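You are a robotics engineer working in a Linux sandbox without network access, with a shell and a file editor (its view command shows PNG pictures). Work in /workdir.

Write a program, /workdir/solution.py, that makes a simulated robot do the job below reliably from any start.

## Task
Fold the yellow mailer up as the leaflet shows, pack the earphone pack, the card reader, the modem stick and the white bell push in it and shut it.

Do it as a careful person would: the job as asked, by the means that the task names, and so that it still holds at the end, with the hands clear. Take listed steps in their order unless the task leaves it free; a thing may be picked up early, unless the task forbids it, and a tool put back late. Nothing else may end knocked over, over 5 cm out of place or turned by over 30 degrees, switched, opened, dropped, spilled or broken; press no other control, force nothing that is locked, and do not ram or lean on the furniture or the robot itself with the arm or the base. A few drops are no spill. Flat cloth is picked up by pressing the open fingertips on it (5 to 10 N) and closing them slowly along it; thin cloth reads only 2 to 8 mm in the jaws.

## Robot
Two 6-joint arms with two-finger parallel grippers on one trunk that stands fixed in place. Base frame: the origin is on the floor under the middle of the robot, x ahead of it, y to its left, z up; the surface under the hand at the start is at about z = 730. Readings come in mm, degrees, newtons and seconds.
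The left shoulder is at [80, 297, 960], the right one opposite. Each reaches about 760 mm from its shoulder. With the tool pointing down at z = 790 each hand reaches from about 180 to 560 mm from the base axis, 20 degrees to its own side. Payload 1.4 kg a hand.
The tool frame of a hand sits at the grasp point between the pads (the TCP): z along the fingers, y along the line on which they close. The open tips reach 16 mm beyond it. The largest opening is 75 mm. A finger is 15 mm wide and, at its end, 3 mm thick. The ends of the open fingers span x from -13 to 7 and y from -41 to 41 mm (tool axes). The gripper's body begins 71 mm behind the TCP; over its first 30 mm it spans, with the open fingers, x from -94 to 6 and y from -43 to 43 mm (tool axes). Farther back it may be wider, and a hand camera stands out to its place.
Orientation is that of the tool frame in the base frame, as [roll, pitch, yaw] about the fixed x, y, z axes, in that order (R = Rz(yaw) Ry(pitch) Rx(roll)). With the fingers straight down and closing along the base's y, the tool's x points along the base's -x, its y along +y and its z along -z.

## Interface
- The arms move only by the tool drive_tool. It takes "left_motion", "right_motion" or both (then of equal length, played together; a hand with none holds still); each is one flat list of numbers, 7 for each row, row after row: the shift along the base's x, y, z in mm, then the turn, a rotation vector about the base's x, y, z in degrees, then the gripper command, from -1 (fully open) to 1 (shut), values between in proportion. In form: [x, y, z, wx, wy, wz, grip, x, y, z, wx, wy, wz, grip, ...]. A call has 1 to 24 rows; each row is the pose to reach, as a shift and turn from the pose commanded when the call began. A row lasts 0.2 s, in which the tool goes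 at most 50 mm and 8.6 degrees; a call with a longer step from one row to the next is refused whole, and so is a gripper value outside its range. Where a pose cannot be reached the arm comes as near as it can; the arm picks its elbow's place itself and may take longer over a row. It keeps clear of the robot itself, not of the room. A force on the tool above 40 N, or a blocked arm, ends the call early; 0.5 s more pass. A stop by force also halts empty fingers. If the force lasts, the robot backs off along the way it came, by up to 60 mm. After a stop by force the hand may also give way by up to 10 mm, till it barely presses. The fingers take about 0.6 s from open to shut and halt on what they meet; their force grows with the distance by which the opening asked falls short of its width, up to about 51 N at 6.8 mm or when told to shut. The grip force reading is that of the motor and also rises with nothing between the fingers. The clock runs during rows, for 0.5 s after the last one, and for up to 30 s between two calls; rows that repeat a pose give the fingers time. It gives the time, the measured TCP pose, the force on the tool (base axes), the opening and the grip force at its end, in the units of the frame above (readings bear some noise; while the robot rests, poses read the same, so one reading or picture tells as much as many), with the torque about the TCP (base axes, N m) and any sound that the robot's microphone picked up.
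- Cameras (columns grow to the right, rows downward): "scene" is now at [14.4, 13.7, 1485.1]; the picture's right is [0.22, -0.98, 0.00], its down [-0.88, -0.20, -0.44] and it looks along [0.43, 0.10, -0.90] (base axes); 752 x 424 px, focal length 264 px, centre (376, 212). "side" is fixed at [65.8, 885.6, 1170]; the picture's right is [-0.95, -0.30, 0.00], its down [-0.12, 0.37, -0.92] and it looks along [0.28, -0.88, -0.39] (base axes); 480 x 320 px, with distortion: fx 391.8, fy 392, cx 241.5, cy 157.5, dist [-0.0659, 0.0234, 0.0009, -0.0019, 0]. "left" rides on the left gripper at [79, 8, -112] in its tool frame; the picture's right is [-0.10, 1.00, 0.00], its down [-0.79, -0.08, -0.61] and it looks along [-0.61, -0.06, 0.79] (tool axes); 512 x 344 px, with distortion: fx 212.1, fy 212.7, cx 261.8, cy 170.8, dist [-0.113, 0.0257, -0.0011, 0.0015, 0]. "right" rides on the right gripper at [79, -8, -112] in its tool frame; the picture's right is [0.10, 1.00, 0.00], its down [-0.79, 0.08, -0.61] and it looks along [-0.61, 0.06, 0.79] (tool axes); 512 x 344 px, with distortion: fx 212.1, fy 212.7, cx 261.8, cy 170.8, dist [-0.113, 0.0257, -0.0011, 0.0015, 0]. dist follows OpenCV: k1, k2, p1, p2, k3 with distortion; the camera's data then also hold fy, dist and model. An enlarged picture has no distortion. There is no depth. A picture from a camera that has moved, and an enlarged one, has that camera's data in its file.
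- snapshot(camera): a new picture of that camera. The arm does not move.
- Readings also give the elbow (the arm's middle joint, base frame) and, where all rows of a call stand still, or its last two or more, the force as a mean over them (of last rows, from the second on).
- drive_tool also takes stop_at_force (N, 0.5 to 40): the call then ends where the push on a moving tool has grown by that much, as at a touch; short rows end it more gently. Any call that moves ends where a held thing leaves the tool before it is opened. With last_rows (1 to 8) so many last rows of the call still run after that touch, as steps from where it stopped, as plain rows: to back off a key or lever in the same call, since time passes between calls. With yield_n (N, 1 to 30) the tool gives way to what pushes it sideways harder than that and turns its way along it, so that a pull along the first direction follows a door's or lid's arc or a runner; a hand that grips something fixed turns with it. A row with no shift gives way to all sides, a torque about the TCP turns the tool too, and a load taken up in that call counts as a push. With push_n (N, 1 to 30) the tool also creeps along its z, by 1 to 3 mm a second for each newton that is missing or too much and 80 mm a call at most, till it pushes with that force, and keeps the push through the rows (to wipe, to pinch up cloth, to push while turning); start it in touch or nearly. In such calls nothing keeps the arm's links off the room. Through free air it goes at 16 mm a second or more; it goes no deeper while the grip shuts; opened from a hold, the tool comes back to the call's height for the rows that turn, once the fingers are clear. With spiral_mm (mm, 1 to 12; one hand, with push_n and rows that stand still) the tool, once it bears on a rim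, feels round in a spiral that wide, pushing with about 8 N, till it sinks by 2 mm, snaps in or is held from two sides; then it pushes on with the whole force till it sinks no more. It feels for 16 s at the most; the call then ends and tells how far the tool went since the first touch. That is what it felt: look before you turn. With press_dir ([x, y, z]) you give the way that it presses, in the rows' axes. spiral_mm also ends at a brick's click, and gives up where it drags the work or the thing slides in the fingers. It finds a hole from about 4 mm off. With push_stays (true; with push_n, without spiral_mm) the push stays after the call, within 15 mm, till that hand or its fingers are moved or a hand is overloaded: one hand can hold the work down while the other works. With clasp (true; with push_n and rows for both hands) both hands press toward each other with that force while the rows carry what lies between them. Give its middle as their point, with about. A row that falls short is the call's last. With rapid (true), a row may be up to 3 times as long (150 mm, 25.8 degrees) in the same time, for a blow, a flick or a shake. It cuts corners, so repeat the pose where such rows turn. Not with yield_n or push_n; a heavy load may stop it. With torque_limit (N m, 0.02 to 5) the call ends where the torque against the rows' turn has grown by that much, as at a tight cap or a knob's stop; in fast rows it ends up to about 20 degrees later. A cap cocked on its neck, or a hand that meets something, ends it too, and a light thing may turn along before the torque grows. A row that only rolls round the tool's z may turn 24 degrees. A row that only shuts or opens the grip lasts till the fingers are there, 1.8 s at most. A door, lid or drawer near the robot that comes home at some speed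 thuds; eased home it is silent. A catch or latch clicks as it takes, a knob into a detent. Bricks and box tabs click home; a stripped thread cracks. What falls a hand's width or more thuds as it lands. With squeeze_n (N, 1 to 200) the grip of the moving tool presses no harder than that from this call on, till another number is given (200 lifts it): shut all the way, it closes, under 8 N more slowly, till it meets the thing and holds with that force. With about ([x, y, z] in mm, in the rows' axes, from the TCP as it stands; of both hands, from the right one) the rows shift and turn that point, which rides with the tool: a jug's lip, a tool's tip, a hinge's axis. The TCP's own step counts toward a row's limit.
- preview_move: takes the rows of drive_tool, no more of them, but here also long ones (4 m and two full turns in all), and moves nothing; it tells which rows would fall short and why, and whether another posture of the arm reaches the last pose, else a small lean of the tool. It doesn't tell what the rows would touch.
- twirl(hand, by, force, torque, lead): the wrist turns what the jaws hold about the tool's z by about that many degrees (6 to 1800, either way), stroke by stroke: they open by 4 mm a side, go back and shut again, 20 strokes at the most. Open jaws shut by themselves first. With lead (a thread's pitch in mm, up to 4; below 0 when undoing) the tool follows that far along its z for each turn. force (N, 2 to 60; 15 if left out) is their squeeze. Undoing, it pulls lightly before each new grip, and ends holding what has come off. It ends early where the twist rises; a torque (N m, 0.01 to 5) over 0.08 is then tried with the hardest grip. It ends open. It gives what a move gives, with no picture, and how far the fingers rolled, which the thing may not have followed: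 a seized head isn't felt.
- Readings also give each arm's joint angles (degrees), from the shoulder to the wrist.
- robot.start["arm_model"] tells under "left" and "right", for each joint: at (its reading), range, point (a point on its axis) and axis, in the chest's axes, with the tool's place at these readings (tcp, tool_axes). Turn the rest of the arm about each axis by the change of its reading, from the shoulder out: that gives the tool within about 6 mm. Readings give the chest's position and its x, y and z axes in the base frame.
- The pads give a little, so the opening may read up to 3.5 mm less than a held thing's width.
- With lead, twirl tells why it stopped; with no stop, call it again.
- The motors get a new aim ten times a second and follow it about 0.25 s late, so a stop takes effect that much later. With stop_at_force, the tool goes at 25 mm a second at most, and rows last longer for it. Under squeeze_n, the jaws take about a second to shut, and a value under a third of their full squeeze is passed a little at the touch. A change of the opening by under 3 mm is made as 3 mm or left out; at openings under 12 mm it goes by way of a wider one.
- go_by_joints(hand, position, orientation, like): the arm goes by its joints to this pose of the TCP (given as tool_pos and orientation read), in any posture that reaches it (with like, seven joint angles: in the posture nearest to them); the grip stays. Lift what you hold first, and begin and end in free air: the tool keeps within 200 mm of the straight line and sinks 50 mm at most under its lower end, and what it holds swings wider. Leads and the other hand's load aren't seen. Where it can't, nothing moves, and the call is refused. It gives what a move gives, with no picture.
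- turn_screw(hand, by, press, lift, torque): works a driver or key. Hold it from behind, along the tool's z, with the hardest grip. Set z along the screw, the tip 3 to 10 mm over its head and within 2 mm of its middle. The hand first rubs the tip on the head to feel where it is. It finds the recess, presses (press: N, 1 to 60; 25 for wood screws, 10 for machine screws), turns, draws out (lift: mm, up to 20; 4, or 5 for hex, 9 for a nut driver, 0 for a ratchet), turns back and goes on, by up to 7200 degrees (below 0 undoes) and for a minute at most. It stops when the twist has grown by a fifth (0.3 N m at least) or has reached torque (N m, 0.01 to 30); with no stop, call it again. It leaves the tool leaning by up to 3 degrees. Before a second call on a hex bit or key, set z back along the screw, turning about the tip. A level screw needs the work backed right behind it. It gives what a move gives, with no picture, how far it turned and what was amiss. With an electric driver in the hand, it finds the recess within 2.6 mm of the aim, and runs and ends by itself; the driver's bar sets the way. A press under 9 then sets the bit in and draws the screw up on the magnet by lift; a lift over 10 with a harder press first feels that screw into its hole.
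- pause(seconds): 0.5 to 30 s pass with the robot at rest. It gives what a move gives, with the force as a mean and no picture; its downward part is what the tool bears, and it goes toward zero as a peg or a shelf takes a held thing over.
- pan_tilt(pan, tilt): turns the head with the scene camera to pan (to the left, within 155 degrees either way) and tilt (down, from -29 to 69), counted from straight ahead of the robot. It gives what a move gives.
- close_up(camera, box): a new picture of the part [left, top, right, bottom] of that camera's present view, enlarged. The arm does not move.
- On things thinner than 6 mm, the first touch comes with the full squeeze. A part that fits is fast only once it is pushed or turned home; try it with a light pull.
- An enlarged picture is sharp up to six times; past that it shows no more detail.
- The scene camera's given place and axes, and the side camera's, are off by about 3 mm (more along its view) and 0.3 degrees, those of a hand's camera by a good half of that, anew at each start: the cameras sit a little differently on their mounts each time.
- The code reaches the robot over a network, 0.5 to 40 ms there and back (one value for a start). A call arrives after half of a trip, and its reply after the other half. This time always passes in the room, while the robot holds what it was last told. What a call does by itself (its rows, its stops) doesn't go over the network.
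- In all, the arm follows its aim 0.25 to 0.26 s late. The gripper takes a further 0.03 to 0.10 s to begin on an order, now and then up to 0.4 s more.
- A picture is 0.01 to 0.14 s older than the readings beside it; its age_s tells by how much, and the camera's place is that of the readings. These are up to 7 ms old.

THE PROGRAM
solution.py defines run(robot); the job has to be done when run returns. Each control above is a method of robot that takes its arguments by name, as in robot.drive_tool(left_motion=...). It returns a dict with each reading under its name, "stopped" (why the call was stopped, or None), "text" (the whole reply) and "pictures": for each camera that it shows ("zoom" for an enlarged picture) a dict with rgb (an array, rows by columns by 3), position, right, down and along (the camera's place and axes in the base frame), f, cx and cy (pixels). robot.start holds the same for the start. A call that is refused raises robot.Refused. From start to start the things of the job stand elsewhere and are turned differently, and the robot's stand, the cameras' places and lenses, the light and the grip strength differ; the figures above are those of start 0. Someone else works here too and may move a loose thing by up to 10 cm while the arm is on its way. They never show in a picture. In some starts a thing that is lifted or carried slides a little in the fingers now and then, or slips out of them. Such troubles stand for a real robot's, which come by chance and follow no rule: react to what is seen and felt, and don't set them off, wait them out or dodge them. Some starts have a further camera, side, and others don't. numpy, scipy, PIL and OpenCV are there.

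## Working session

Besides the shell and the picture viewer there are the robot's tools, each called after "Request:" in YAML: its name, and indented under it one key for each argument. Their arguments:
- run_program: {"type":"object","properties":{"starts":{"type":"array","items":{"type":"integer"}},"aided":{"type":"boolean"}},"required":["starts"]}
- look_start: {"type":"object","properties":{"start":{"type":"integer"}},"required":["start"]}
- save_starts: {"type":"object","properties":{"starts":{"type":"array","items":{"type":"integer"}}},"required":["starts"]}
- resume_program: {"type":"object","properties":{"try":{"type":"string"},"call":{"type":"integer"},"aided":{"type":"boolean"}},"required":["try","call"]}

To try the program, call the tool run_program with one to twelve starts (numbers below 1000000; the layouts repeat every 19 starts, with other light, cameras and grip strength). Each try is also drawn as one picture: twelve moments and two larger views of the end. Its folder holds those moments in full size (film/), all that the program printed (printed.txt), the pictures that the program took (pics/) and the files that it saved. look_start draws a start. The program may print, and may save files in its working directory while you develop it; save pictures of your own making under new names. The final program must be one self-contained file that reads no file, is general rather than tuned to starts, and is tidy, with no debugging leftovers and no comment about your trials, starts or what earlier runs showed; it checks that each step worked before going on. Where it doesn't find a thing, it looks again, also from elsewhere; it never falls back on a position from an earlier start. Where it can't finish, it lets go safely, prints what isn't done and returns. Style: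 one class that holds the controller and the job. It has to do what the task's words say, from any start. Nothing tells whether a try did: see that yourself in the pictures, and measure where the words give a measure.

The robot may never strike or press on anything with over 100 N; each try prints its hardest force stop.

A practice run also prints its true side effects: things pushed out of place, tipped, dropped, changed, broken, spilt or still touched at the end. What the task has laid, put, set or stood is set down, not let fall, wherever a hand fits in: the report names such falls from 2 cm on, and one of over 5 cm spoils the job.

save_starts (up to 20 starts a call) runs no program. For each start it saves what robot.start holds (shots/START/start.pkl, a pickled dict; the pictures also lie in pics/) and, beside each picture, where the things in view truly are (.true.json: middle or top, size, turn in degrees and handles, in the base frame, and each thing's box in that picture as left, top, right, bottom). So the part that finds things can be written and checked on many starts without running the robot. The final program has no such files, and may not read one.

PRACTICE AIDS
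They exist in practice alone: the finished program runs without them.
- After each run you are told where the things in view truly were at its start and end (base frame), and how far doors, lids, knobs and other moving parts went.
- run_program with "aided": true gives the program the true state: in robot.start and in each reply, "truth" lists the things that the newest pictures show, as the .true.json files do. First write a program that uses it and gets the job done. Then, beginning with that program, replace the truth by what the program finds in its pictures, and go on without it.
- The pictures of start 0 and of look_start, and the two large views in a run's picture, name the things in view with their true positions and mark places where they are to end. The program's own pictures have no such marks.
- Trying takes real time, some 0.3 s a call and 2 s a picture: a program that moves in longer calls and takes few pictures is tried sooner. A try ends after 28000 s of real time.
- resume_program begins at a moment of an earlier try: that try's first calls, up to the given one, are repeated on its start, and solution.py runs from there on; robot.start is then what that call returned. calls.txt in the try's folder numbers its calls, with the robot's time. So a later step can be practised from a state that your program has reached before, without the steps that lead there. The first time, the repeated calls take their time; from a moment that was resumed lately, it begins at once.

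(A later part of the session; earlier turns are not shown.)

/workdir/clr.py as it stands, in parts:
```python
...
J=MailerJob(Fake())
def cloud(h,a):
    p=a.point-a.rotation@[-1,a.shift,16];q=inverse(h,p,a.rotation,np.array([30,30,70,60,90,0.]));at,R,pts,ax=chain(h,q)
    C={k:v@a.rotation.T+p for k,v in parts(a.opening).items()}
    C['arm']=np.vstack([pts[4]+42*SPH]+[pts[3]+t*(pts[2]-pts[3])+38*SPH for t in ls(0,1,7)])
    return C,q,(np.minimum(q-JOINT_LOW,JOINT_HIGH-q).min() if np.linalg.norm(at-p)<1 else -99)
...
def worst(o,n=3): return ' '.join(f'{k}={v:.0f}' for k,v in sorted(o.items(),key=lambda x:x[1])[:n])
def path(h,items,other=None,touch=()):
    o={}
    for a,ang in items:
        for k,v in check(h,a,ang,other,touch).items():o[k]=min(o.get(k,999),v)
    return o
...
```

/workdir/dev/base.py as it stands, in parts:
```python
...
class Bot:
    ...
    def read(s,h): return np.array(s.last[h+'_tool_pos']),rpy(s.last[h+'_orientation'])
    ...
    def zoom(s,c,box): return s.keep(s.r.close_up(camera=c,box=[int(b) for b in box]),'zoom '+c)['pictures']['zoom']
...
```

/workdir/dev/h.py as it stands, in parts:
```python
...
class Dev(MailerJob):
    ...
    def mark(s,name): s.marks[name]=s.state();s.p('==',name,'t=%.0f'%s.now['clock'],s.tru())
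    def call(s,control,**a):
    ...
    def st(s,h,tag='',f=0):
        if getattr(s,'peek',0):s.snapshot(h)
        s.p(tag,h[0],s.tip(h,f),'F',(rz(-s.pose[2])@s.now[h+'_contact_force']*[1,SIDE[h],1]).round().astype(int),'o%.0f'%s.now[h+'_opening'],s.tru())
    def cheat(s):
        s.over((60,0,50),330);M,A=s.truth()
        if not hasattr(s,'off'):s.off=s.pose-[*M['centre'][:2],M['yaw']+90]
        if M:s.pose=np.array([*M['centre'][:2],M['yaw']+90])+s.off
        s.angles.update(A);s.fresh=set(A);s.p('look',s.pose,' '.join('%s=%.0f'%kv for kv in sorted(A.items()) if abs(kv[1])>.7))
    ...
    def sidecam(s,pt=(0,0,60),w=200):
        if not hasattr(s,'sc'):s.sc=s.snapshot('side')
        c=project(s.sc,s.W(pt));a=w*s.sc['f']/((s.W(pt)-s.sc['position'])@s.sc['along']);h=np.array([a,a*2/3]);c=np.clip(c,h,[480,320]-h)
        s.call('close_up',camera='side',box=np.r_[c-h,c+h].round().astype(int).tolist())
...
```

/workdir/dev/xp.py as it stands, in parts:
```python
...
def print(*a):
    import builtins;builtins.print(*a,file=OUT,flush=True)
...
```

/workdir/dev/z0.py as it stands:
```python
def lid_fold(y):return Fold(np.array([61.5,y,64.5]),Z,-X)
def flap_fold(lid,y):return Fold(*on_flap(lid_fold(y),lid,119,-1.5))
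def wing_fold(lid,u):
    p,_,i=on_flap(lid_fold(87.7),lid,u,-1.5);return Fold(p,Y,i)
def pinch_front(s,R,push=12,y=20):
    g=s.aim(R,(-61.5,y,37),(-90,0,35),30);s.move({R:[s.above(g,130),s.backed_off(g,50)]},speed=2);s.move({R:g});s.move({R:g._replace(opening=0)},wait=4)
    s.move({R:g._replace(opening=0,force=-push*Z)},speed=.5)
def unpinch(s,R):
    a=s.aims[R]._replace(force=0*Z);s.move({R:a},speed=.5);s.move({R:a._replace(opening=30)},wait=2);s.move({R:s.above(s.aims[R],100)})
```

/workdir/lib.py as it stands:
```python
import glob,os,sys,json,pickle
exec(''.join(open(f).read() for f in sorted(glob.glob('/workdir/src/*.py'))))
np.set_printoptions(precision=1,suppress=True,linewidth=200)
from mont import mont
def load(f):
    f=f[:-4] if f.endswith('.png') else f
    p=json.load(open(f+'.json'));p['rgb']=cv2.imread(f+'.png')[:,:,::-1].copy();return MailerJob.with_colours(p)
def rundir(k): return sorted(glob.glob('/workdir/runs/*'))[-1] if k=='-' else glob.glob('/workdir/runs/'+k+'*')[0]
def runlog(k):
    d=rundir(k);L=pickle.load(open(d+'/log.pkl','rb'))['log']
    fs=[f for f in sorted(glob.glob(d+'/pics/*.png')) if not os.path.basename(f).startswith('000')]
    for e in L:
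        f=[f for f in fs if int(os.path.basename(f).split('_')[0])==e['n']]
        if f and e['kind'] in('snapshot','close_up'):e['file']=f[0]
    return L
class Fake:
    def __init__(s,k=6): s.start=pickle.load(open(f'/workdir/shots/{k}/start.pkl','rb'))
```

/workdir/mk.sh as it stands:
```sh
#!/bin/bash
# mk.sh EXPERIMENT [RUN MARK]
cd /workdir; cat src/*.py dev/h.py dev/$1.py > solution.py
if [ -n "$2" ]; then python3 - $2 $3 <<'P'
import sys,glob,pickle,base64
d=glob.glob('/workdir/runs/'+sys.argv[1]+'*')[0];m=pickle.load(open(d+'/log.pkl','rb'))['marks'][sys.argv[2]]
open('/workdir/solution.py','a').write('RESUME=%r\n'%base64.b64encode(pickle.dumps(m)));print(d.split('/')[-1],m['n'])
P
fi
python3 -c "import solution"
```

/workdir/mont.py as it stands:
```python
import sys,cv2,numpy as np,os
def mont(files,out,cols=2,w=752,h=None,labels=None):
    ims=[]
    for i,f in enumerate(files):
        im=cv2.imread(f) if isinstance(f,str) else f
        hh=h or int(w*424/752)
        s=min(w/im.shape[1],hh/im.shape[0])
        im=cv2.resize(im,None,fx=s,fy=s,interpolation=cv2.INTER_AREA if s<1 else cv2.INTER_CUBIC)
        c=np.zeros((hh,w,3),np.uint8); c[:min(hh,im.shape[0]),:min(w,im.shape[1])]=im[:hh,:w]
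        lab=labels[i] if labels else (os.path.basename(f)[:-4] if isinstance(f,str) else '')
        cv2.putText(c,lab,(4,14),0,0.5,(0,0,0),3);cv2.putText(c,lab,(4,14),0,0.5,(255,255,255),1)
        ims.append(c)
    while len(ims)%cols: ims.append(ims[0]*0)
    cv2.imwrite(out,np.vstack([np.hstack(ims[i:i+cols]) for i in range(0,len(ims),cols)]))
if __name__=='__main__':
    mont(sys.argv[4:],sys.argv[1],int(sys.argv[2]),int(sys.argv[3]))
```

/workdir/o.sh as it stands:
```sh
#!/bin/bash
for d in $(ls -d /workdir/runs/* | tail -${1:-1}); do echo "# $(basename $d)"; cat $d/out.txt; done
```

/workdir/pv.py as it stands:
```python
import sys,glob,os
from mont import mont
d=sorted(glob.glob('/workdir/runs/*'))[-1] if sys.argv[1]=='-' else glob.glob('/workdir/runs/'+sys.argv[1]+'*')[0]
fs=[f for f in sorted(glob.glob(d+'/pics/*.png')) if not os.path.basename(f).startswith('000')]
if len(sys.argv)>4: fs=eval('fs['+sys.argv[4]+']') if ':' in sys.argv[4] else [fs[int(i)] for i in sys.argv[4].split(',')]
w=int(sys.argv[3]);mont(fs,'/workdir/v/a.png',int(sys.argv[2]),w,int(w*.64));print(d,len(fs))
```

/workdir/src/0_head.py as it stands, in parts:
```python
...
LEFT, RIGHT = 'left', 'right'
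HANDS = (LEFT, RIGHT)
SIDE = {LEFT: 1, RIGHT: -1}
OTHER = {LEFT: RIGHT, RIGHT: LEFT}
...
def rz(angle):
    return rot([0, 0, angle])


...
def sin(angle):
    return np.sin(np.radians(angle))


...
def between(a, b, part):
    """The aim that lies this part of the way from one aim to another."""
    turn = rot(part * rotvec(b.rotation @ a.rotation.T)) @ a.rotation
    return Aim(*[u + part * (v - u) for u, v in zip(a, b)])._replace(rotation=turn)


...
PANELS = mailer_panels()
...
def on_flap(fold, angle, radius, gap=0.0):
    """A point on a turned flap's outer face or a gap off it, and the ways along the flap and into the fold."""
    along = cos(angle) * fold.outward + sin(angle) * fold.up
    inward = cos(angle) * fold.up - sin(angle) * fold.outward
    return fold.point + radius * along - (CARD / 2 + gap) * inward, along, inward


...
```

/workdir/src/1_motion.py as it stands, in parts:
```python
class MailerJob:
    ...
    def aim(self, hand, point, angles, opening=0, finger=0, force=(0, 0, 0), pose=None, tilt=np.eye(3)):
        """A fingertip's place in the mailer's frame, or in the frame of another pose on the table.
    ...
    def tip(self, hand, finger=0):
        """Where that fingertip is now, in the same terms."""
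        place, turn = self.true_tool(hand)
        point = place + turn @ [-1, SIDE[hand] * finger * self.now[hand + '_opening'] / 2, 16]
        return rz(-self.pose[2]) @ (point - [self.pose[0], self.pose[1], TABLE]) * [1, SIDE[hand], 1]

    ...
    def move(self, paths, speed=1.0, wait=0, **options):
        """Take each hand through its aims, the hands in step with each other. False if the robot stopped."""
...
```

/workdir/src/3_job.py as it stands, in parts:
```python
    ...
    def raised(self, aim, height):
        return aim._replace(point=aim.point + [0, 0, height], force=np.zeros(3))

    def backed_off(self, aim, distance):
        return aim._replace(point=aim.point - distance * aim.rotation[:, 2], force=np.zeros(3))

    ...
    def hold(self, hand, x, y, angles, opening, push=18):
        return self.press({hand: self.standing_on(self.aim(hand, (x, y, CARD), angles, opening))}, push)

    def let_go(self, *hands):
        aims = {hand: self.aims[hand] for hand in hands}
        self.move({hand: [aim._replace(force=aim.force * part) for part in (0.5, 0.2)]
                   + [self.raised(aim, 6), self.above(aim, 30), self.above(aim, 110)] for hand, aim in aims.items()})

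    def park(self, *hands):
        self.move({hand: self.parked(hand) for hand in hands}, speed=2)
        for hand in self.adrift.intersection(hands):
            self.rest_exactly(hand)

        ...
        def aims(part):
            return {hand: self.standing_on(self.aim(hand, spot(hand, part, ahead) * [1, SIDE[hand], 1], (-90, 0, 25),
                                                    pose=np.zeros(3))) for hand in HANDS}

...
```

```bash
cd /workdir
cat >> dev/z0.py <<'E'
def sweep(s,L,fold,keys,push,opening=0,finger=0,tag=''):
    lead=np.zeros(2);done=[]
    for (low,near,first),(high,far,last) in zip(keys,keys[1:]):
        for part in np.linspace(0,1,int(np.ceil((high-low)/20))+1)[bool(done):]:
            ang=low+part*(high-low);pt,al,inw=on_flap(fold,ang,near+part*(far-near))
            f=lead[0]*al+(lead[1]+push*(ang>0))*inw
            a=between(*[s.aim(L,pt,t,opening,finger,f) for t in(first,last)],part)
            if not done:s.move({L:[s.backed_off(a,110),s.backed_off(a,40)]},speed=2)
            s.move({L:a},speed=.7);done.append(a._replace(force=0*Z))
            e=pt-s.tip(L,finger)
            if ang>0:lead=np.clip(lead+.12*np.array([e@al,e@inw]),-6,6)
            if tag and len(done)%2:s.st(L,tag+' %.0f %s'%(ang,lead))
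    return done
def unsweep(s,L,done,n):
    s.move({L:done[:-n-2:-1]},speed=.8);s.move({L:s.backed_off(s.aims[L],100)},speed=1.5)
E
cat dev/z0.py - > dev/z1.py <<'E'
def experiment(s):
    s.peek=1;s.mute=('ear','inner','outer','top','back','front')
    L,R=LEFT,RIGHT
    g=s.aim(R,(62.5,70,140),(-90,0,70),40);s.move({R:[s.backed_off(g,140),s.backed_off(g,90)]},speed=2);s.move({R:g});s.move({R:g._replace(opening=0)},wait=4)
    s.move({R:g._replace(opening=0,force=np.array([3,0,-8]))},speed=.5)
    d=sweep(s,L,flap_fold(0,30),[(-20,47,(-90,-10,45)),(45,47,(-90,-10,40)),(100,47,(-90,-20,30))],6,tag='flap')
    s.call('pause',seconds=4);s.st(L,'held');unsweep(s,L,d,3);s.st(L,'flap')
    unpinch(s,R);s.park(*HANDS);s.cheat();s.mark('flap')
    for L in HANDS:
        R=OTHER[L];pinch_front(s,R)
        d=sweep(s,L,wing_fold(0,55),[(-25,42,(-90,0,70)),(60,42,(-90,0,70)),(120,42,(-60,0,70)),(158,42,(-35,0,75))],3)
        s.call('pause',seconds=6);s.st(L,'held');unsweep(s,L,d,4);s.st(L,'wing')
        unpinch(s,R);s.park(*HANDS);s.cheat()
    s.sidecam((0,0,110),200);s.mark('wings')
E
./mk.sh z1 049 box
```

```text
049_start6 221
```

Request:
resume_program:
  try: "049_start6"
  call: 221
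  aided: true

```text
start 6: the program ran to its end; ended at 439 s after 81 calls; force stops 0; side effects: none; picture: runs/051_start6/film.png
truly, at the start (base frame, mm): yellow mailer middle [389.0, -10.0, 731.0], turned -91.0 degrees; earphone pack middle [549.0, -370.0, 738.0], turned 3.0 degrees; yellow mailer inside top [393.0, -11.0, 733.0], turned -91.0 degrees; card reader middle [543.0, -234.0, 738.0], turned -74.0 degrees; modem stick middle [475.0, 277.0, 738.0], turned 90.0 degrees; white bell push middle [624.0, 239.0, 739.0], turned 139.0 degrees; yellow mailer right wall top middle [384.0, -175.0, 731.0], turned to 0.0 degrees (shut 90.0, open 0.0); yellow mailer right inner wall middle [384.0, -210.0, 731.0], turned to 0.0 degrees (shut 90.0, open 0.0); yellow mailer right outer wall middle [385.0, -140.0, 731.0], turned to 0.0 degrees (shut 90.0, open 0.0); yellow mailer right front ear middle [294.0, -130.0, 731.0], turned to -0.0 degrees (shut 90.0, open 0.0); yellow mailer right back ear middle [477.0, -135.0, 731.0], turned to 0.0 degrees (shut 90.0, open 0.0); yellow mailer front wall middle [296.0, -8.0, 731.0], turned to 0.0 degrees (shut 90.0, open 0.0); yellow mailer back wall middle [482.0, -13.0, 731.0], turned to -0.0 degrees (shut 90.0, open 0.0); yellow mailer right lid wing middle [571.0, -126.0, 731.0], turned to 0.0 degrees (shut 90.0, open 0.0); yellow mailer lid middle [573.0, -15.0, 731.0], turned to -0.0 degrees (shut 90.0, open 0.0); yellow mailer left front ear middle [300.0, 114.0, 731.0], turned to -0.0 degrees (shut 90.0, open 0.0)
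truly, at the end (base frame, mm): yellow mailer middle [368.0, 1.0, 731.0], turned -92.0 degrees; earphone pack middle [549.0, -370.0, 738.0], turned 3.0 degrees; yellow mailer inside top [372.0, 1.0, 733.0], turned -92.0 degrees; card reader middle [543.0, -234.0, 738.0], turned -74.0 degrees; modem stick middle [475.0, 277.0, 738.0], turned 90.0 degrees; white bell push middle [624.0, 239.0, 739.0], turned 139.0 degrees; yellow mailer right wall top middle [365.0, -94.0, 795.0], turned to 83.4 degrees (shut 90.0, open 0.0); yellow mailer right lid wing middle [406.0, -89.0, 856.0], turned to 87.1 degrees (shut 90.0, open 0.0); yellow mailer left wall top middle [371.0, 96.0, 795.0], turned to 88.6 degrees (shut 90.0, open 0.0); yellow mailer left lid wing middle [412.0, 86.0, 856.0], turned to 89.9 degrees (shut 90.0, open 0.0); yellow mailer right outer wall middle [365.0, -98.0, 763.0], turned to 89.6 degrees (shut 90.0, open 0.0); yellow mailer left front ear middle [337.0, 97.0, 762.0], turned to 89.5 degrees (shut 90.0, open 0.0); yellow mailer left outer wall middle [371.0, 99.0, 763.0], turned to 89.6 degrees (shut 90.0, open 0.0); yellow mailer right inner wall middle [365.0, -91.0, 764.0], turned to 95.9 degrees (shut 90.0, open 0.0); yellow mailer left inner wall middle [371.0, 92.0, 764.0], turned to 90.7 degrees (shut 90.0, open 0.0); yellow mailer right back ear middle [399.0, -95.0, 762.0], turned to 89.5 degrees (shut 90.0, open 0.0)
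truly, parts that move: yellow mailer right wall top turns from 90 (shut) to 0 (open) degrees: 0 at the start, 0 to 83.4 on the way, 83.4 at the end; yellow mailer right inner wall turns from 90 (shut) to 0 (open) degrees: 0 at the start, 0 to 95.9 on the way, 95.9 at the end; yellow mailer right outer wall turns from 90 (shut) to 0 (open) degrees: 0 at the start, 0 to 89.6 on the way, 89.6 at the end; yellow mailer right front ear turns from 90 (shut) to 0 (open) degrees: -0 at the start, -0 to 89.6 on the way, 89.5 at the end; yellow mailer right back ear turns from 90 (shut) to 0 (open) degrees: 0 at the start, 0 to 89.6 on the way, 89.5 at the end; yellow mailer front wall turns from 90 (shut) to 0 (open) degrees: 0 at the start, 0 to 91.1 on the way, 90 at the end; yellow mailer back wall turns from 90 (shut) to 0 (open) degrees: -0 at the start, -0 to 89.6 on the way, 89.1 at the end; yellow mailer right lid wing turns from 90 (shut) to 0 (open) degrees: 0 at the start, 0 to 148.1 on the way, 87.1 at the end
```

```bash
cd /workdir && ./o.sh | sed 's/left back ear.*left top=.. //; s/right back ear.*right top=.. //'; python3 pv.py - 2 600 -2:
```

```text
# 051_start6
228 flap -20 [0. 0.] l [ 79.   30.3 226.1] F [0 0 2] o0 M[366, 2, 733],-2,t1 li=1
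231 flap 12 [ 0.4 -0.5] l [ 49.5  31.9 225.8] F [9 1 4] o0 M[363, 0, 733],0,t1 fl=17 li=2 rwi=2
234 flap 45 [1.4 1.3] l [ 41.4  32.3 222.3] F [9 1 6] o0 M[362, 0, 732],1,t0 fl=24 li=2 rwi=2
237 flap 82 [5.5 4.8] l [ 39.1  28.  203. ] F [10  0  8] o0 M[362, -1, 732],1,t0 fl=40 li=2 rwi=3
240 held l [ 45.3  25.5 191.7] F [ 4  3 13] o0 M[362, -1, 732],1,t0 fl=46 li=2 rwi=3
243 flap l [ 18.1  95.4 293.7] F [-2 -1 -4] o0 M[364, 1, 732],0,t0 fl=24 li=2 rwi=2
248 look [366.9  -0.4  -1.6] back=90 flap=24 front=89 right wing=2
248 == flap t=367 M[365, 2, 731],-1,t0 rwi=2
266 held l [ 45.2  50.4 118.6] F [-4  4  3] o0 M[367, 2, 731],-2,t0 lwi=153 li=-4
269 wing l [  5.9 189.8 152. ] F [-3 -5  1] o0 M[367, 2, 732],-2,t0 lwi=90
274 look [368.9  -0.4  -2.6] back=89 flap=24 front=90 left wing=90 lid=-2 right wing=1
292 held r [ 46.4  49.6 120.1] F [-2  4  3] o0 M[368, 2, 732],-2,t0 li=-4 rwi=148
295 wing r [  1.9 186.7 152.2] F [ 0 -2 -4] o0 M[368, 2, 732],-2,t0 rwi=87
300 look [369.9  -1.4  -2.6] back=89 flap=24 front=90 left wing=90 lid=-1 right wing=87
302 == wings t=439 M[368, 1, 731],-2,t0 lwi=90 rwi=87
302 end t=439 real=230
/workdir/runs/051_start6 2
```

View /workdir/v/a.png

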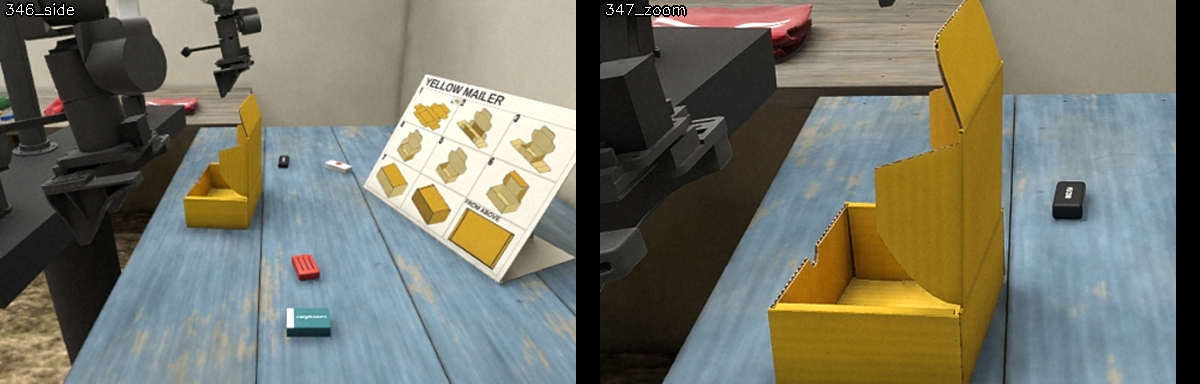

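```bash
cd /workdir && python3 - <<'E'
t=open('dev/z0.py').read();t=t[:t.index('def sweep')]+'''def sweep(s,L,fold,keys,push,opening=0,finger=0,tag=''):
    table=np.array([[k[0],k[1],*k[2]] for k in keys],float)
    def at(ang,lead=(0,0)):
        r,*t=[np.interp(ang,table[:,0],c) for c in table.T[1:]];pt,al,inw=on_flap(fold,ang,r)
        return s.aim(L,pt,t,opening,finger,lead[0]*al+lead[1]*inw),r
    a=at(table[0,0])[0];s.move({L:[s.backed_off(a,110),s.backed_off(a,40)]},speed=2);s.move({L:a})
    lead=np.array([0,push],float);end=table[-1,0];want=table[0,0]+35
    for k in range(25):
        a,r=at(want,lead);s.move({L:a},speed=.7)
        d=s.tip(L,finger)-fold.point;u,v=d@fold.outward,d@fold.up;rm=np.hypot(u,v);ang=np.degrees(np.arctan2(v,u)+1.5/rm)
        if tag and k%2:s.st(L,tag+' %.0f %.0f %s'%(want,ang,lead))
        if ang>end-3:break
        lead=np.clip(lead+.12*np.array([r-rm,r*np.radians(want-ang)]),[-4,0],[4,push+8]);want=min(ang+20,end+2)
    return [at(x)[0] for x in np.linspace(end,end*.5-8,5)]
def unsweep(s,L,back,n=0):
    s.move({L:back},speed=.8);s.move({L:s.backed_off(s.aims[L],100)},speed=1.5)
def tuck(s,B):
    A=OTHER[B]
    def onf(lid,f,push,gap=0,r=42):
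        pt,al,inw=on_flap(flap_fold(lid,30),f,r,gap+2)
        return s.aim(B,pt,(-90,-15,45),0,0,push*inw)
    def onl(lid,push,gap=0,u=75):
        pt,al,inw=on_flap(lid_fold(25),lid,u,gap+3)
        return s.aim(A,pt,(-90,10,40),0,0,push*inw)
    f0=s.angles['flap'];a=onf(0,f0,0,15)
    s.move({B:[s.backed_off(a,100),a]},speed=1.5)
    for k in[(5,70,3),(20,80,4),(35,85,5),(48,90,5)]:s.move({B:onf(*k)},speed=.5);s.st(B,'down%d'%k[0])
    a=onl(48,0,25);s.move({A:[s.backed_off(a,100),a]},speed=1.5);s.move({A:[onl(48,0),onl(50,2.5)]},speed=.4);s.st(A,'on lid')
    for k in[(52,105,7),(55,117,8),(63,117,8),(72,114,8)]:s.move({B:onf(*k,r=38),A:onl(k[0],4)},speed=.4);s.st(B,'tuck%d'%k[0])
    s.sidecam((0,0,80),130);s.mark('tucked')
    s.move({B:[onf(74,104,3,r=36),s.backed_off(onf(74,100,0,r=32),30),s.backed_off(onf(74,100,0,r=32),110)],A:onl(76,5)},speed=.5);s.st(A,'b out')
    s.move({A:[onl(84,8),onl(92,12)]},speed=.4,wait=3);s.st(A,'shut')
    s.let_go(A);s.park(*HANDS);s.cheat();s.sidecam((0,0,80),130)
'''
open('dev/z0.py','w').write(t)
t=open('dev/z1.py').read();t=t[t.index('def experiment'):].replace('(158,42','(164,42')+'    tuck(s,LEFT)\n'
open('dev/z1.py','w').write(open('dev/z0.py').read()+t)
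E
./mk.sh z1 049 box
```

```text
049_start6 221
```

Request:
resume_program:
  try: "049_start6"
  call: 221
  aided: true

```text
start 6: the program ran to its end; ended at 463 s after 106 calls; force stops 0; side effects: none; picture: runs/052_start6/film.png
truly, at the start (base frame, mm): yellow mailer middle [389.0, -10.0, 731.0], turned -91.0 degrees; earphone pack middle [549.0, -370.0, 738.0], turned 3.0 degrees; yellow mailer inside top [393.0, -11.0, 733.0], turned -91.0 degrees; card reader middle [543.0, -234.0, 738.0], turned -74.0 degrees; modem stick middle [475.0, 277.0, 738.0], turned 90.0 degrees; white bell push middle [624.0, 239.0, 739.0], turned 139.0 degrees; yellow mailer right wall top middle [384.0, -175.0, 731.0], turned to 0.0 degrees (shut 90.0, open 0.0); yellow mailer right inner wall middle [384.0, -210.0, 731.0], turned to 0.0 degrees (shut 90.0, open 0.0); yellow mailer right outer wall middle [385.0, -140.0, 731.0], turned to 0.0 degrees (shut 90.0, open 0.0); yellow mailer right front ear middle [294.0, -130.0, 731.0], turned to -0.0 degrees (shut 90.0, open 0.0); yellow mailer right back ear middle [477.0, -135.0, 731.0], turned to 0.0 degrees (shut 90.0, open 0.0); yellow mailer front wall middle [296.0, -8.0, 731.0], turned to 0.0 degrees (shut 90.0, open 0.0); yellow mailer back wall middle [482.0, -13.0, 731.0], turned to -0.0 degrees (shut 90.0, open 0.0); yellow mailer right lid wing middle [571.0, -126.0, 731.0], turned to 0.0 degrees (shut 90.0, open 0.0); yellow mailer lid middle [573.0, -15.0, 731.0], turned to -0.0 degrees (shut 90.0, open 0.0); yellow mailer left front ear middle [300.0, 114.0, 731.0], turned to -0.0 degrees (shut 90.0, open 0.0)
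truly, at the end (base frame, mm): yellow mailer middle [393.0, 66.0, 731.0], turned -75.0 degrees; earphone pack middle [549.0, -370.0, 738.0], turned 3.0 degrees; yellow mailer inside top [397.0, 67.0, 733.0], turned -75.0 degrees; card reader middle [543.0, -234.0, 738.0], turned -74.0 degrees; modem stick middle [475.0, 277.0, 738.0], turned 90.0 degrees; white bell push middle [624.0, 239.0, 739.0], turned 139.0 degrees; yellow mailer left lid wing middle [406.0, 159.0, 855.0], turned to 92.4 degrees (shut 90.0, open 0.0); yellow mailer left wall top middle [368.0, 158.0, 795.0], turned to 88.6 degrees (shut 90.0, open 0.0); yellow mailer left outer wall middle [367.0, 161.0, 763.0], turned to 89.6 degrees (shut 90.0, open 0.0); yellow mailer left inner wall middle [369.0, 154.0, 764.0], turned to 90.8 degrees (shut 90.0, open 0.0); yellow mailer left back ear middle [400.0, 167.0, 761.0], turned to 89.6 degrees (shut 90.0, open 0.0); yellow mailer tuck flap middle [428.0, 76.0, 930.0], turned to 53.8 degrees (shut 90.0, open 0.0); yellow mailer lid middle [451.0, 82.0, 854.0], turned to 0.1 degrees (shut 90.0, open 0.0); yellow mailer front wall middle [334.0, 50.0, 763.0], turned to 90.7 degrees (shut 90.0, open 0.0); yellow mailer back wall middle [452.0, 82.0, 763.0], turned to 90.7 degrees (shut 90.0, open 0.0); yellow mailer right front ear middle [386.0, -34.0, 761.0], turned to 89.6 degrees (shut 90.0, open 0.0)
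truly, parts that move: yellow mailer right wall top turns from 90 (shut) to 0 (open) degrees: 0 at the start, 0 to 83.4 on the way, 83.4 at the end; yellow mailer right inner wall turns from 90 (shut) to 0 (open) degrees: 0 at the start, 0 to 95.9 on the way, 95.9 at the end; yellow mailer right outer wall turns from 90 (shut) to 0 (open) degrees: 0 at the start, 0 to 89.6 on the way, 89.6 at the end; yellow mailer right front ear turns from 90 (shut) to 0 (open) degrees: -0 at the start, -0 to 89.6 on the way, 89.6 at the end; yellow mailer right back ear turns from 90 (shut) to 0 (open) degrees: 0 at the start, 0 to 89.6 on the way, 89.6 at the end; yellow mailer front wall turns from 90 (shut) to 0 (open) degrees: 0 at the start, 0 to 90.7 on the way, 90.7 at the end; yellow mailer back wall turns from 90 (shut) to 0 (open) degrees: -0 at the start, -0 to 91.2 on the way, 90.7 at the end; yellow mailer right lid wing turns from 90 (shut) to 0 (open) degrees: 0 at the start, 0 to 154.2 on the way, 90.7 at the end
```

```bash
cd /workdir && ./o.sh | sed 's/left back ear.*left top=.. //; s/right back ear.*right top=.. //'; python3 pv.py - 3 500 -5,-2,-1
```

```text
# 052_start6
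230 flap 45 33 [0.8 5. ] l [ 40.8  30.7 218.3] F [4 2 2] o0 M[361, -1, 732],1,t0 fl=26 li=2 rwi=3
233 flap 56 45 [2.3 7.8] l [ 33.6  31.3 213.6] F [10  1  6] o0 M[361, -1, 732],1,t0 fl=36 li=2 rwi=3
236 flap 87 103 [3.7 8.8] l [  4.7  31.4 171.5] F [ 5 -2  5] o0 M[362, 0, 732],1,t0 fl=109 li=2 rwi=3
238 held l [-18.3  45.6 155.8] F [0 1 1] o0 M[364, 1, 732],-1,t1 fl=54 li=2 rwi=2
241 flap l [ 19.3  94.5 293.8] F [-4 -1 -5] o0 M[365, 2, 732],-1,t1 fl=41 li=2 rwi=1
246 look [366.9  -0.4  -1.6] back=90 flap=41 front=89 right wing=1
246 == flap t=366 M[365, 2, 731],-1,t0 rwi=1
263 held l [ 50.3  48.  117.7] F [-3  3  2] o0 M[369, 2, 732],-2,t0 fl=42 lwi=157 li=-5
266 wing l [  9.7 194.7 150.3] F [-5 -6  1] o0 M[369, 2, 732],-2,t0 lwi=93
271 look [370.9  -0.4  -2.6] back=89 flap=42 front=90 left wing=93 lid=-1 right wing=1
288 held r [ 50.7  47.4 117.6] F [-3  4  3] o0 M[371, 2, 732],-2,t0 li=-4 rwi=154
291 wing r [  8.1 192.7 152.5] F [-1 -3 -1] o0 M[371, 2, 732],-2,t0 rwi=91
296 look [372.9  -1.4  -2.6] back=89 flap=42 front=90 left wing=93 lid=-1 right wing=91
298 == wings t=438 M[371, 1, 731],-2,t0 lwi=93 rwi=91
301 down5 l [ 10.1  28.7 194. ] F [ 6 -1  3] o0 M[371, 1, 731],-2,t0 fl=67 lwi=93 li=10 rwi=91
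303 down20 l [-23.7  34.3 165. ] F [ 2  1 -2] o0 M[371, 1, 731],-2,t0 fl=54 lwi=93 rwi=91
305 down35 l [-45.1  38.5 133.6] F [ 4 -1  0] o0 M[371, 1, 731],-2,t0 fl=54 lwi=93 rwi=91
307 down48 l [-50.3  37.8 109. ] F [-4  1  1] o0 M[371, 1, 731],-2,t0 fl=54 lwi=93
310 on lid r [ -6.9  31.1 104.9] F [4 0 1] o0 M[390, 62, 731],12,t0 fl=54 rwi=91
312 tuck52 l [-27.1  34.7 110.2] F [-4  2  2] o0 M[390, 62, 731],12,t0 fl=54 rwi=91
314 tuck55 l [ -9.2  30.8 112.7] F [-5  3  1] o0 M[390, 62, 731],12,t0 fl=54 lwi=92 rwi=91
316 tuck63 l [ -9.3  28.5 102.6] F [3 0 1] o0 M[390, 62, 731],12,t0 fl=54 lwi=92 rwi=91
318 tuck72 l [-9.9 27.7 87.4] F [0 1 3] o0 M[390, 62, 731],12,t0 rwi=91
319 == tucked t=454 M[390, 62, 731],12,t0 rwi=91
321 b out r [-25.4  36.4  69.6] F [1 1 2] o0 M[386, 62, 731],13,t0 lwi=92 rwi=91
323 shut r [-35.2  48.6  34.9] F [0 1 4] o0 M[387, 62, 731],13,t0 lwi=92 rwi=91
326 look [394.9  63.6  14.4] back=91 flap=54 front=91 left wing=92 right wing=91
327 end t=463 real=247
/workdir/runs/052_start6 3
```

View /workdir/v/a.png

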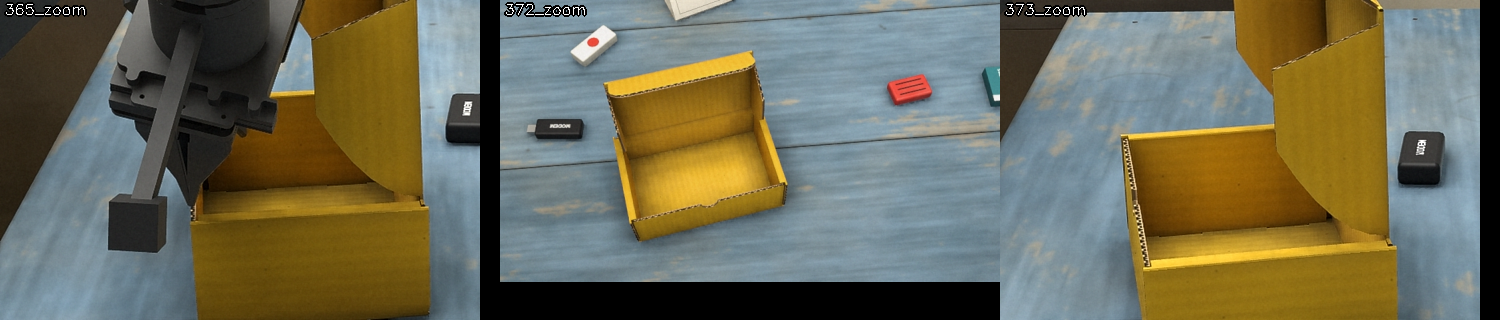

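```bash
cd /workdir
cat > t1.py <<'E'
from clr import *
exec(open('dev/z0.py').read())
J.pose=np.array([370.,0,0])
A={k:90 for k in PANELS if k not in('base','lid','flap') and 'wing' not in k}
def pf(l,f,b,y,r): return J.aim(LEFT,on_flap(flap_fold(l,y),f,r,-1.5)[0],(-90,-l-f,b))
for b in(45,60,75):
  for y,r in((55,22),(62,30)):
    print(b,y,r,worst(path(LEFT,[(pf(0,f,b,y,r),{**A,'flap':f}) for f in range(0,101,20)],None,('flap',))),'|',worst(path(LEFT,[(pf(l,50,b,y,r)._replace(opening=o),{**A,'flap':50,'lid':l,'left wing':93}) for l in range(0,56,11) for o in(0,24)],None,('flap',))))
  print([cloud(LEFT,pf(l,f,b,55,25))[1].round().tolist() for l,f in((0,0),(0,50),(0,100),(55,50))])
E
python3 t1.py
```

```text
45 55 22 jl=-37 arm/slab=-15 root/flap=11 | jl=-72 body/slab=-15 arm/slab=-15
45 62 30 jl=-41 arm/slab=-15 root/flap=22 | jl=-75 body/slab=-15 arm/slab=-15
[[22.0, 23.0, 89.0, 48.0, 49.0, -61.0], [32.0, -2.0, 144.0, -24.0, 72.0, -69.0], [38.0, 54.0, 155.0, -126.0, 82.0, -96.0], [57.0, 86.0, 153.0, -160.0, 101.0, -103.0]]
60 55 22 jl=-33 arm/slab=2 root/flap=14 | jl=-72 body/slab=-15 arm/slab=-15
60 62 30 jl=-36 arm/slab=-7 tip/lid=22 | jl=-76 body/slab=-15 arm/slab=-15
[[16.0, 21.0, 100.0, 33.0, 34.0, -60.0], [23.0, 3.0, 147.0, -35.0, 50.0, -71.0], [26.0, 51.0, 155.0, -122.0, 56.0, -95.0], [41.0, 86.0, 157.0, -161.0, 70.0, -100.0]]
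75 55 22 jl=-24 tip/lid=14 root/flap=16 | jl=-63 arm/slab=-15 body/slab=9
75 62 30 jl=-26 tip/lid=22 root/flap=25 | jl=-67 arm/slab=-15 body/slab=2
[[12.0, 21.0, 112.0, 9.0, 19.0, -50.0], [16.0, 13.0, 145.0, -48.0, 29.0, -69.0], [17.0, 47.0, 150.0, -112.0, 32.0, -96.0], [26.0, 79.0, 157.0, -152.0, 41.0, -100.0]]
```

```bash
cd /workdir && python3 - <<'E'
t=open('dev/z0.py').read();t=t[:t.index('def tuck')]+'''def flap_pinch(s,L,f,o,force=(0,0,0),r=22):
    return s.aim(L,on_flap(flap_fold(0,22),f,r,-1.5)[0],(-90,-f,30),o,0,force)
def on_lid(s,L,lid,a,force,u=100,o=75,gap=0):
    return s.aim(L,on_flap(lid_fold(22),lid,u,gap+max(0,(119-u)*sin(-a-lid)))[0],(-90,a,25),o,1,force)
def across(s,L,lid,f,force,r=38,u=100):
    far=on_flap(lid_fold(22),lid,u)[0];near=on_flap(flap_fold(lid,22),f,r)[0];d=far-near
    return s.aim(L,near,(-90,np.degrees(np.arctan2(-d[2],d[0])),25),np.linalg.norm(d),-1,force)
def fold_flap(s,L):
    a=flap_pinch(s,L,0,40);s.move({L:[s.backed_off(a,110),s.backed_off(a,55)]},speed=2);s.move({L:a});s.move({L:flap_pinch(s,L,0,0)},wait=4)
    for f in(0,25,50,72):s.move({L:flap_pinch(s,L,f,0,(2*(f>0),0,-6))},speed=.6);s.st(L,'pf%d'%f)
    s.call('pause',seconds=4);s.move({L:flap_pinch(s,L,38,0)},speed=.6);s.move({L:flap_pinch(s,L,38,30)},wait=2);s.st(L,'open');s.move({L:s.backed_off(s.aims[L],70)})
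def tuck(s,L):
    a=on_lid(s,L,0,-30,(0,0,0),gap=12);s.move({L:[s.backed_off(a,90),a]});s.st(L,'hook',1)
    for lid,a,f in[(0,-30,(-2,0,-3)),(15,-30,(-3,0,-4)),(30,-25,(-3,0,-4)),(42,-5,(-2,0,-4)),(48,22,(-1.5,0,-3))]:
        s.move({L:on_lid(s,L,lid,a,f)},speed=.5);s.st(L,'lid%d'%lid,1)
    s.mark('lid')
    s.move({L:on_lid(s,L,46,22,(-1.5,0,-3),o=55)},wait=2);s.sidecam((0,0,100),130)
    for lid,f,F in[(45,45,(0,0,-3)),(45,70,(1,0,-4)),(45,95,(1,0,-4)),(48,116,(1,0,-4)),(60,116,(1,0,-4)),(72,116,(1,0,-4))]:
        s.move({L:across(s,L,lid,f,F)},speed=.5);s.st(L,'roll%d,%d'%(lid,f),-1)
    s.sidecam((0,0,80),130);s.mark('tucked')
    s.move({L:on_lid(s,L,76,5,(0,0,-4),o=50)},speed=.5);s.st(L,'open',1)
    s.move({L:[on_lid(s,L,84,10,(0,0,-7),o=50),on_lid(s,L,91,10,(0,0,-12),o=50)]},speed=.4,wait=3);s.st(L,'shut',1)
    s.let_go(L);s.park(*HANDS);s.cheat();s.sidecam((0,0,80),130)
'''
open('dev/z0.py','w').write(t)
open('dev/z1.py','w').write(t+'''def experiment(s):
    s.peek=1;s.mute=('ear','inner','outer','top','back','front');s.strict=False
    for L in HANDS:
        R=OTHER[L];pinch_front(s,R)
        d=sweep(s,L,wing_fold(0,55),[(-25,42,(-90,0,60)),(60,42,(-90,0,60)),(120,42,(-60,0,60)),(170,42,(-35,0,65))],4)
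        s.call('pause',seconds=6);s.st(L,'held');unsweep(s,L,d,4)
        unpinch(s,R);s.park(*HANDS);s.cheat()
    s.mark('wings');s.mute+=('wing',)
    fold_flap(s,LEFT);s.park(LEFT);s.cheat();s.mark('flap');tuck(s,LEFT)
''')
E
./mk.sh z1 049 box
```

```text
049_start6 221
```

Request:
resume_program:
  try: "049_start6"
  call: 221
  aided: true

```text
start 6: the program ran to its end; ended at 470 s after 105 calls; force stops 1, the hardest at 40 N; side effects: none; picture: runs/053_start6/film.png
truly, at the start (base frame, mm): yellow mailer middle [389.0, -10.0, 731.0], turned -91.0 degrees; earphone pack middle [549.0, -370.0, 738.0], turned 3.0 degrees; yellow mailer inside top [393.0, -11.0, 733.0], turned -91.0 degrees; card reader middle [543.0, -234.0, 738.0], turned -74.0 degrees; modem stick middle [475.0, 277.0, 738.0], turned 90.0 degrees; white bell push middle [624.0, 239.0, 739.0], turned 139.0 degrees; yellow mailer right wall top middle [384.0, -175.0, 731.0], turned to 0.0 degrees (shut 90.0, open 0.0); yellow mailer right inner wall middle [384.0, -210.0, 731.0], turned to 0.0 degrees (shut 90.0, open 0.0); yellow mailer right outer wall middle [385.0, -140.0, 731.0], turned to 0.0 degrees (shut 90.0, open 0.0); yellow mailer right front ear middle [294.0, -130.0, 731.0], turned to -0.0 degrees (shut 90.0, open 0.0); yellow mailer right back ear middle [477.0, -135.0, 731.0], turned to 0.0 degrees (shut 90.0, open 0.0); yellow mailer front wall middle [296.0, -8.0, 731.0], turned to 0.0 degrees (shut 90.0, open 0.0); yellow mailer back wall middle [482.0, -13.0, 731.0], turned to -0.0 degrees (shut 90.0, open 0.0); yellow mailer right lid wing middle [571.0, -126.0, 731.0], turned to 0.0 degrees (shut 90.0, open 0.0); yellow mailer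 lid middle [573.0, -15.0, 731.0], turned to -0.0 degrees (shut 90.0, open 0.0); yellow mailer left front ear middle [300.0, 114.0, 731.0], turned to -0.0 degrees (shut 90.0, open 0.0)
truly, at the end (base frame, mm): yellow mailer middle [410.0, 84.0, 731.0], turned -118.0 degrees; earphone pack middle [549.0, -370.0, 738.0], turned 3.0 degrees; yellow mailer inside top [413.0, 82.0, 733.0], turned -118.0 degrees; card reader middle [543.0, -234.0, 738.0], turned -74.0 degrees; modem stick middle [475.0, 277.0, 738.0], turned 90.0 degrees; white bell push middle [624.0, 239.0, 739.0], turned 139.0 degrees; yellow mailer left wall top middle [454.0, 169.0, 795.0], turned to 88.0 degrees (shut 90.0, open 0.0); yellow mailer left lid wing middle [458.0, 153.0, 834.0], turned to 98.3 degrees (shut 90.0, open 0.0); yellow mailer left outer wall middle [455.0, 172.0, 763.0], turned to 89.6 degrees (shut 90.0, open 0.0); yellow mailer tuck flap middle [386.0, 97.0, 906.0], turned to 39.5 degrees (shut 90.0, open 0.0); yellow mailer left inner wall middle [452.0, 165.0, 764.0], turned to 91.4 degrees (shut 90.0, open 0.0); yellow mailer front wall middle [356.0, 113.0, 763.0], turned to 90.8 degrees (shut 90.0, open 0.0); yellow mailer lid middle [437.0, 70.0, 846.0], turned to 32.3 degrees (shut 90.0, open 0.0); yellow mailer back wall middle [465.0, 55.0, 763.0], turned to 89.2 degrees (shut 90.0, open 0.0); yellow mailer right lid wing middle [380.0, 4.0, 834.0], turned to 95.2 degrees (shut 90.0, open 0.0); yellow mailer right wall top middle [366.0, 0.0, 795.0], turned to 83.5 degrees (shut 90.0, open 0.0)
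truly, parts that move: yellow mailer right wall top turns from 90 (shut) to 0 (open) degrees: 0 at the start, 0 to 83.5 on the way, 83.5 at the end; yellow mailer right inner wall turns from 90 (shut) to 0 (open) degrees: 0 at the start, 0 to 95.9 on the way, 95.9 at the end; yellow mailer right outer wall turns from 90 (shut) to 0 (open) degrees: 0 at the start, 0 to 89.6 on the way, 89.6 at the end; yellow mailer right front ear turns from 90 (shut) to 0 (open) degrees: -0 at the start, -0 to 89.6 on the way, 89.5 at the end; yellow mailer right back ear turns from 90 (shut) to 0 (open) degrees: 0 at the start, 0 to 89.6 on the way, 89.5 at the end; yellow mailer front wall turns from 90 (shut) to 0 (open) degrees: 0 at the start, 0 to 91.2 on the way, 90.8 at the end; yellow mailer back wall turns from 90 (shut) to 0 (open) degrees: -0 at the start, -0 to 91.2 on the way, 89.2 at the end; yellow mailer right lid wing turns from 90 (shut) to 0 (open) degrees: 0 at the start, 0 to 161.9 on the way, 95.2 at the end
```

```bash
cd /workdir && ./o.sh | sed 's/left back ear.*left top=.. //; s/right back ear.*right top=.. //'; python3 - <<'E'
import glob
from mont import mont
d=sorted(glob.glob('/workdir/runs/*'))[-1];fs=sorted(glob.glob(d+'/pics/*zoom.png'))[-4:];mont(fs,'/workdir/v/a.png',4,400,256)
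E
```

```text
# 053_start6
238 held l [ 57.8  47.7 121.6] F [-4  3  2] o0 M[367, 0, 731],-2,t0 lwi=168 li=-5
245 look [368.9  -2.4  -2.6] back=89 front=89 left wing=99 lid=-1 right back ear=90 right front ear=90 right inner=96 right outer=90 right top=83
262 held r [ 57.5  45.6 122.8] F [-3  4  1] o0 M[369, 0, 731],-2,t0 li=-4 rwi=162
269 look [369.9  -2.4  -2.6] back=89 front=90 left wing=99 lid=-1 right wing=96
269 == wings t=408 M[368, 0, 731],-2,t0 lwi=99 rwi=96
274 pf0 l [ 62.   23.1 205.1] F [ 7 -3 11] o2 M[368, 0, 732],-2,t0 li=1
276 pf25 l [ 53.2  25.  203. ] F [ 3 -3  7] o2 M[368, 0, 734],-2,t2 fl=23 li=5
278 pf50 l [ 46.3  24.7 197.2] F [ 3 -4  4] o2 M[367, 1, 734],-2,t3 fl=49 li=5
280 pf72 l [ 41.   24.9 189.8] F [-1  0  6] o2 M[368, 1, 734],-2,t3 fl=71 li=5
284 open l [ 48.1  23.4 199.8] F [-2  1 -1] o30 M[367, -1, 731],-3,t0 fl=38
287 look [368.9  -3.4  -3.6] back=89 flap=38 front=90 left wing=99 right wing=96
287 == flap t=432 M[367, -1, 731],-3,t0 
289 hook l [ 88.   22.7 173.8] F [-5  6  1] o75 M[372, -9, 735],-3,t3 fl=48
291 lid0 l [ 76.3  22.5 172.1] F [1 2 4] o75 M[372, -9, 732],-3,t0 fl=47
293 lid15 l [ 47.5  22.5 169.3] F [ 4 -1  5] o75 M[372, -9, 731],-3,t0 fl=34 li=11
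295 lid30 l [ 11.5  22.3 151.8] F [ 6 -4  3] o75 M[361, -9, 732],-4,t0 fl=34 li=26
297 lid42 l [-10.3  26.2 129.7] F [-6  3  2] o75 M[319, -7, 732],0,t0 fl=42 li=19
299 lid48 l [-14.5  26.9 126.7] F [-8  3  0] o75 M[294, -9, 733],3,t2 fl=36 li=4
299 == lid t=444 M[294, -9, 733],3,t2 fl=36 li=4
303 STOP stopped in row 4 (left hand): the held thing left the tool; the commanded pose is now the measured one []
304 roll45,45 l [-68.1  31.6 144.8] F [0 0 0] o54 M[262, -39, 760],24,t25 fl=45 li=8
306 roll45,70 l [-61.2  34.1 129.8] F [ 4 -1  2] o54 M[251, -52, 781],22,t34 fl=65 li=14
308 roll45,95 l [-52.3  33.1 117.8] F [3 0 5] o54 M[238, -55, 801],16,t46 fl=82 li=25
310 roll48,116 l [-42.3  17.  110.4] F [-4  1 16] o54 M[248, -58, 817],6,t54 fl=82 li=57
312 roll60,116 l [-33.9   0.4 116.1] F [-4  3 15] o54 M[269, -82, 811],-2,t44 fl=82 li=57
313 STOP None ["row 4 (row 4: the arm would meet the robot's body; short by 6.0 mm and 3.0 degrees)"]
314 roll72,116 l [-42.    9.5  84.2] F [-1 -1  6] o54 M[336, -69, 784],-6,t33 fl=51 li=61
315 == tucked t=456 M[336, -69, 784],-6,t33 fl=51 li=61
318 open l [ 63.9  -2.6 123. ] F [ 2  2 18] o54 M[373, -69, 807],7,t47 fl=38 li=70
319 STOP stopped in row 6 (left hand): the force on the tool passed its limit at 40 N (the readings are from after the stop); the commanded pose is now the measured one []
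320 shut l [ 87.2  -3.8 130.9] F [0 0 6] o54 M[379, -68, 811],7,t53 fl=45 li=66
325 look [411.9  81.6 -28.6] back=89 flap=40 front=91 left wing=98 lid=32 right wing=95
326 end t=470 real=275
```

View /workdir/v/a.png

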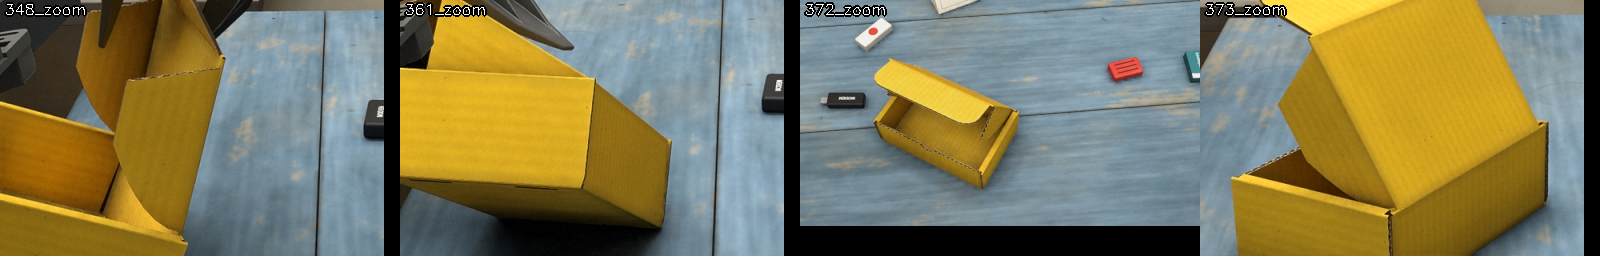

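```bash
cd /workdir
cat >> dev/z0.py <<'E'
def settle(s,h,aim,finger,target,n=3):
    for k in range(n):
        e=np.array(target)-s.tip(h,finger)
        if np.abs(e).max()<1:break
        aim=aim._replace(point=aim.point+rz(s.pose[2])@(.7*e*[1,SIDE[h],1]));s.move({h:aim},speed=.3)
    return aim
def hold_rim(s,h,x=-5,push=15):
    t=(x,95,71);a=s.aim(h,t,(0,42,10),9,-1);s.move({h:[s.backed_off(a,100),s.backed_off(a,20)]},speed=2);s.move({h:a},speed=.3)
    a=settle(s,h,a,-1,t);s.st(h,'over rim',-1)
    a=s.raised(a,-5);s.move({h:a},speed=.1);s.move({h:a._replace(force=-push*Z)},speed=.3);s.st(h,'on rim',-1)
E
sed -i 's/s.move({L:\[s.backed_off(a,90),a\]});s.st(L,.hook.,1)/b=on_lid(s,L,0,0,(0,0,0),gap=12);s.move({L:[s.raised(b,90),s.raised(b,5),a]});s.st(L,"hook",1)/' dev/z0.py
cat dev/z0.py - > dev/z1.py <<'E'
def experiment(s):
    s.peek=1;s.mute=('ear','inner','outer','top','back','front');s.strict=False
    hold_rim(s,RIGHT);s.mark('rim');tuck(s,LEFT)
E
./mk.sh z1 053 flap
```

```text
053_start6 287
```

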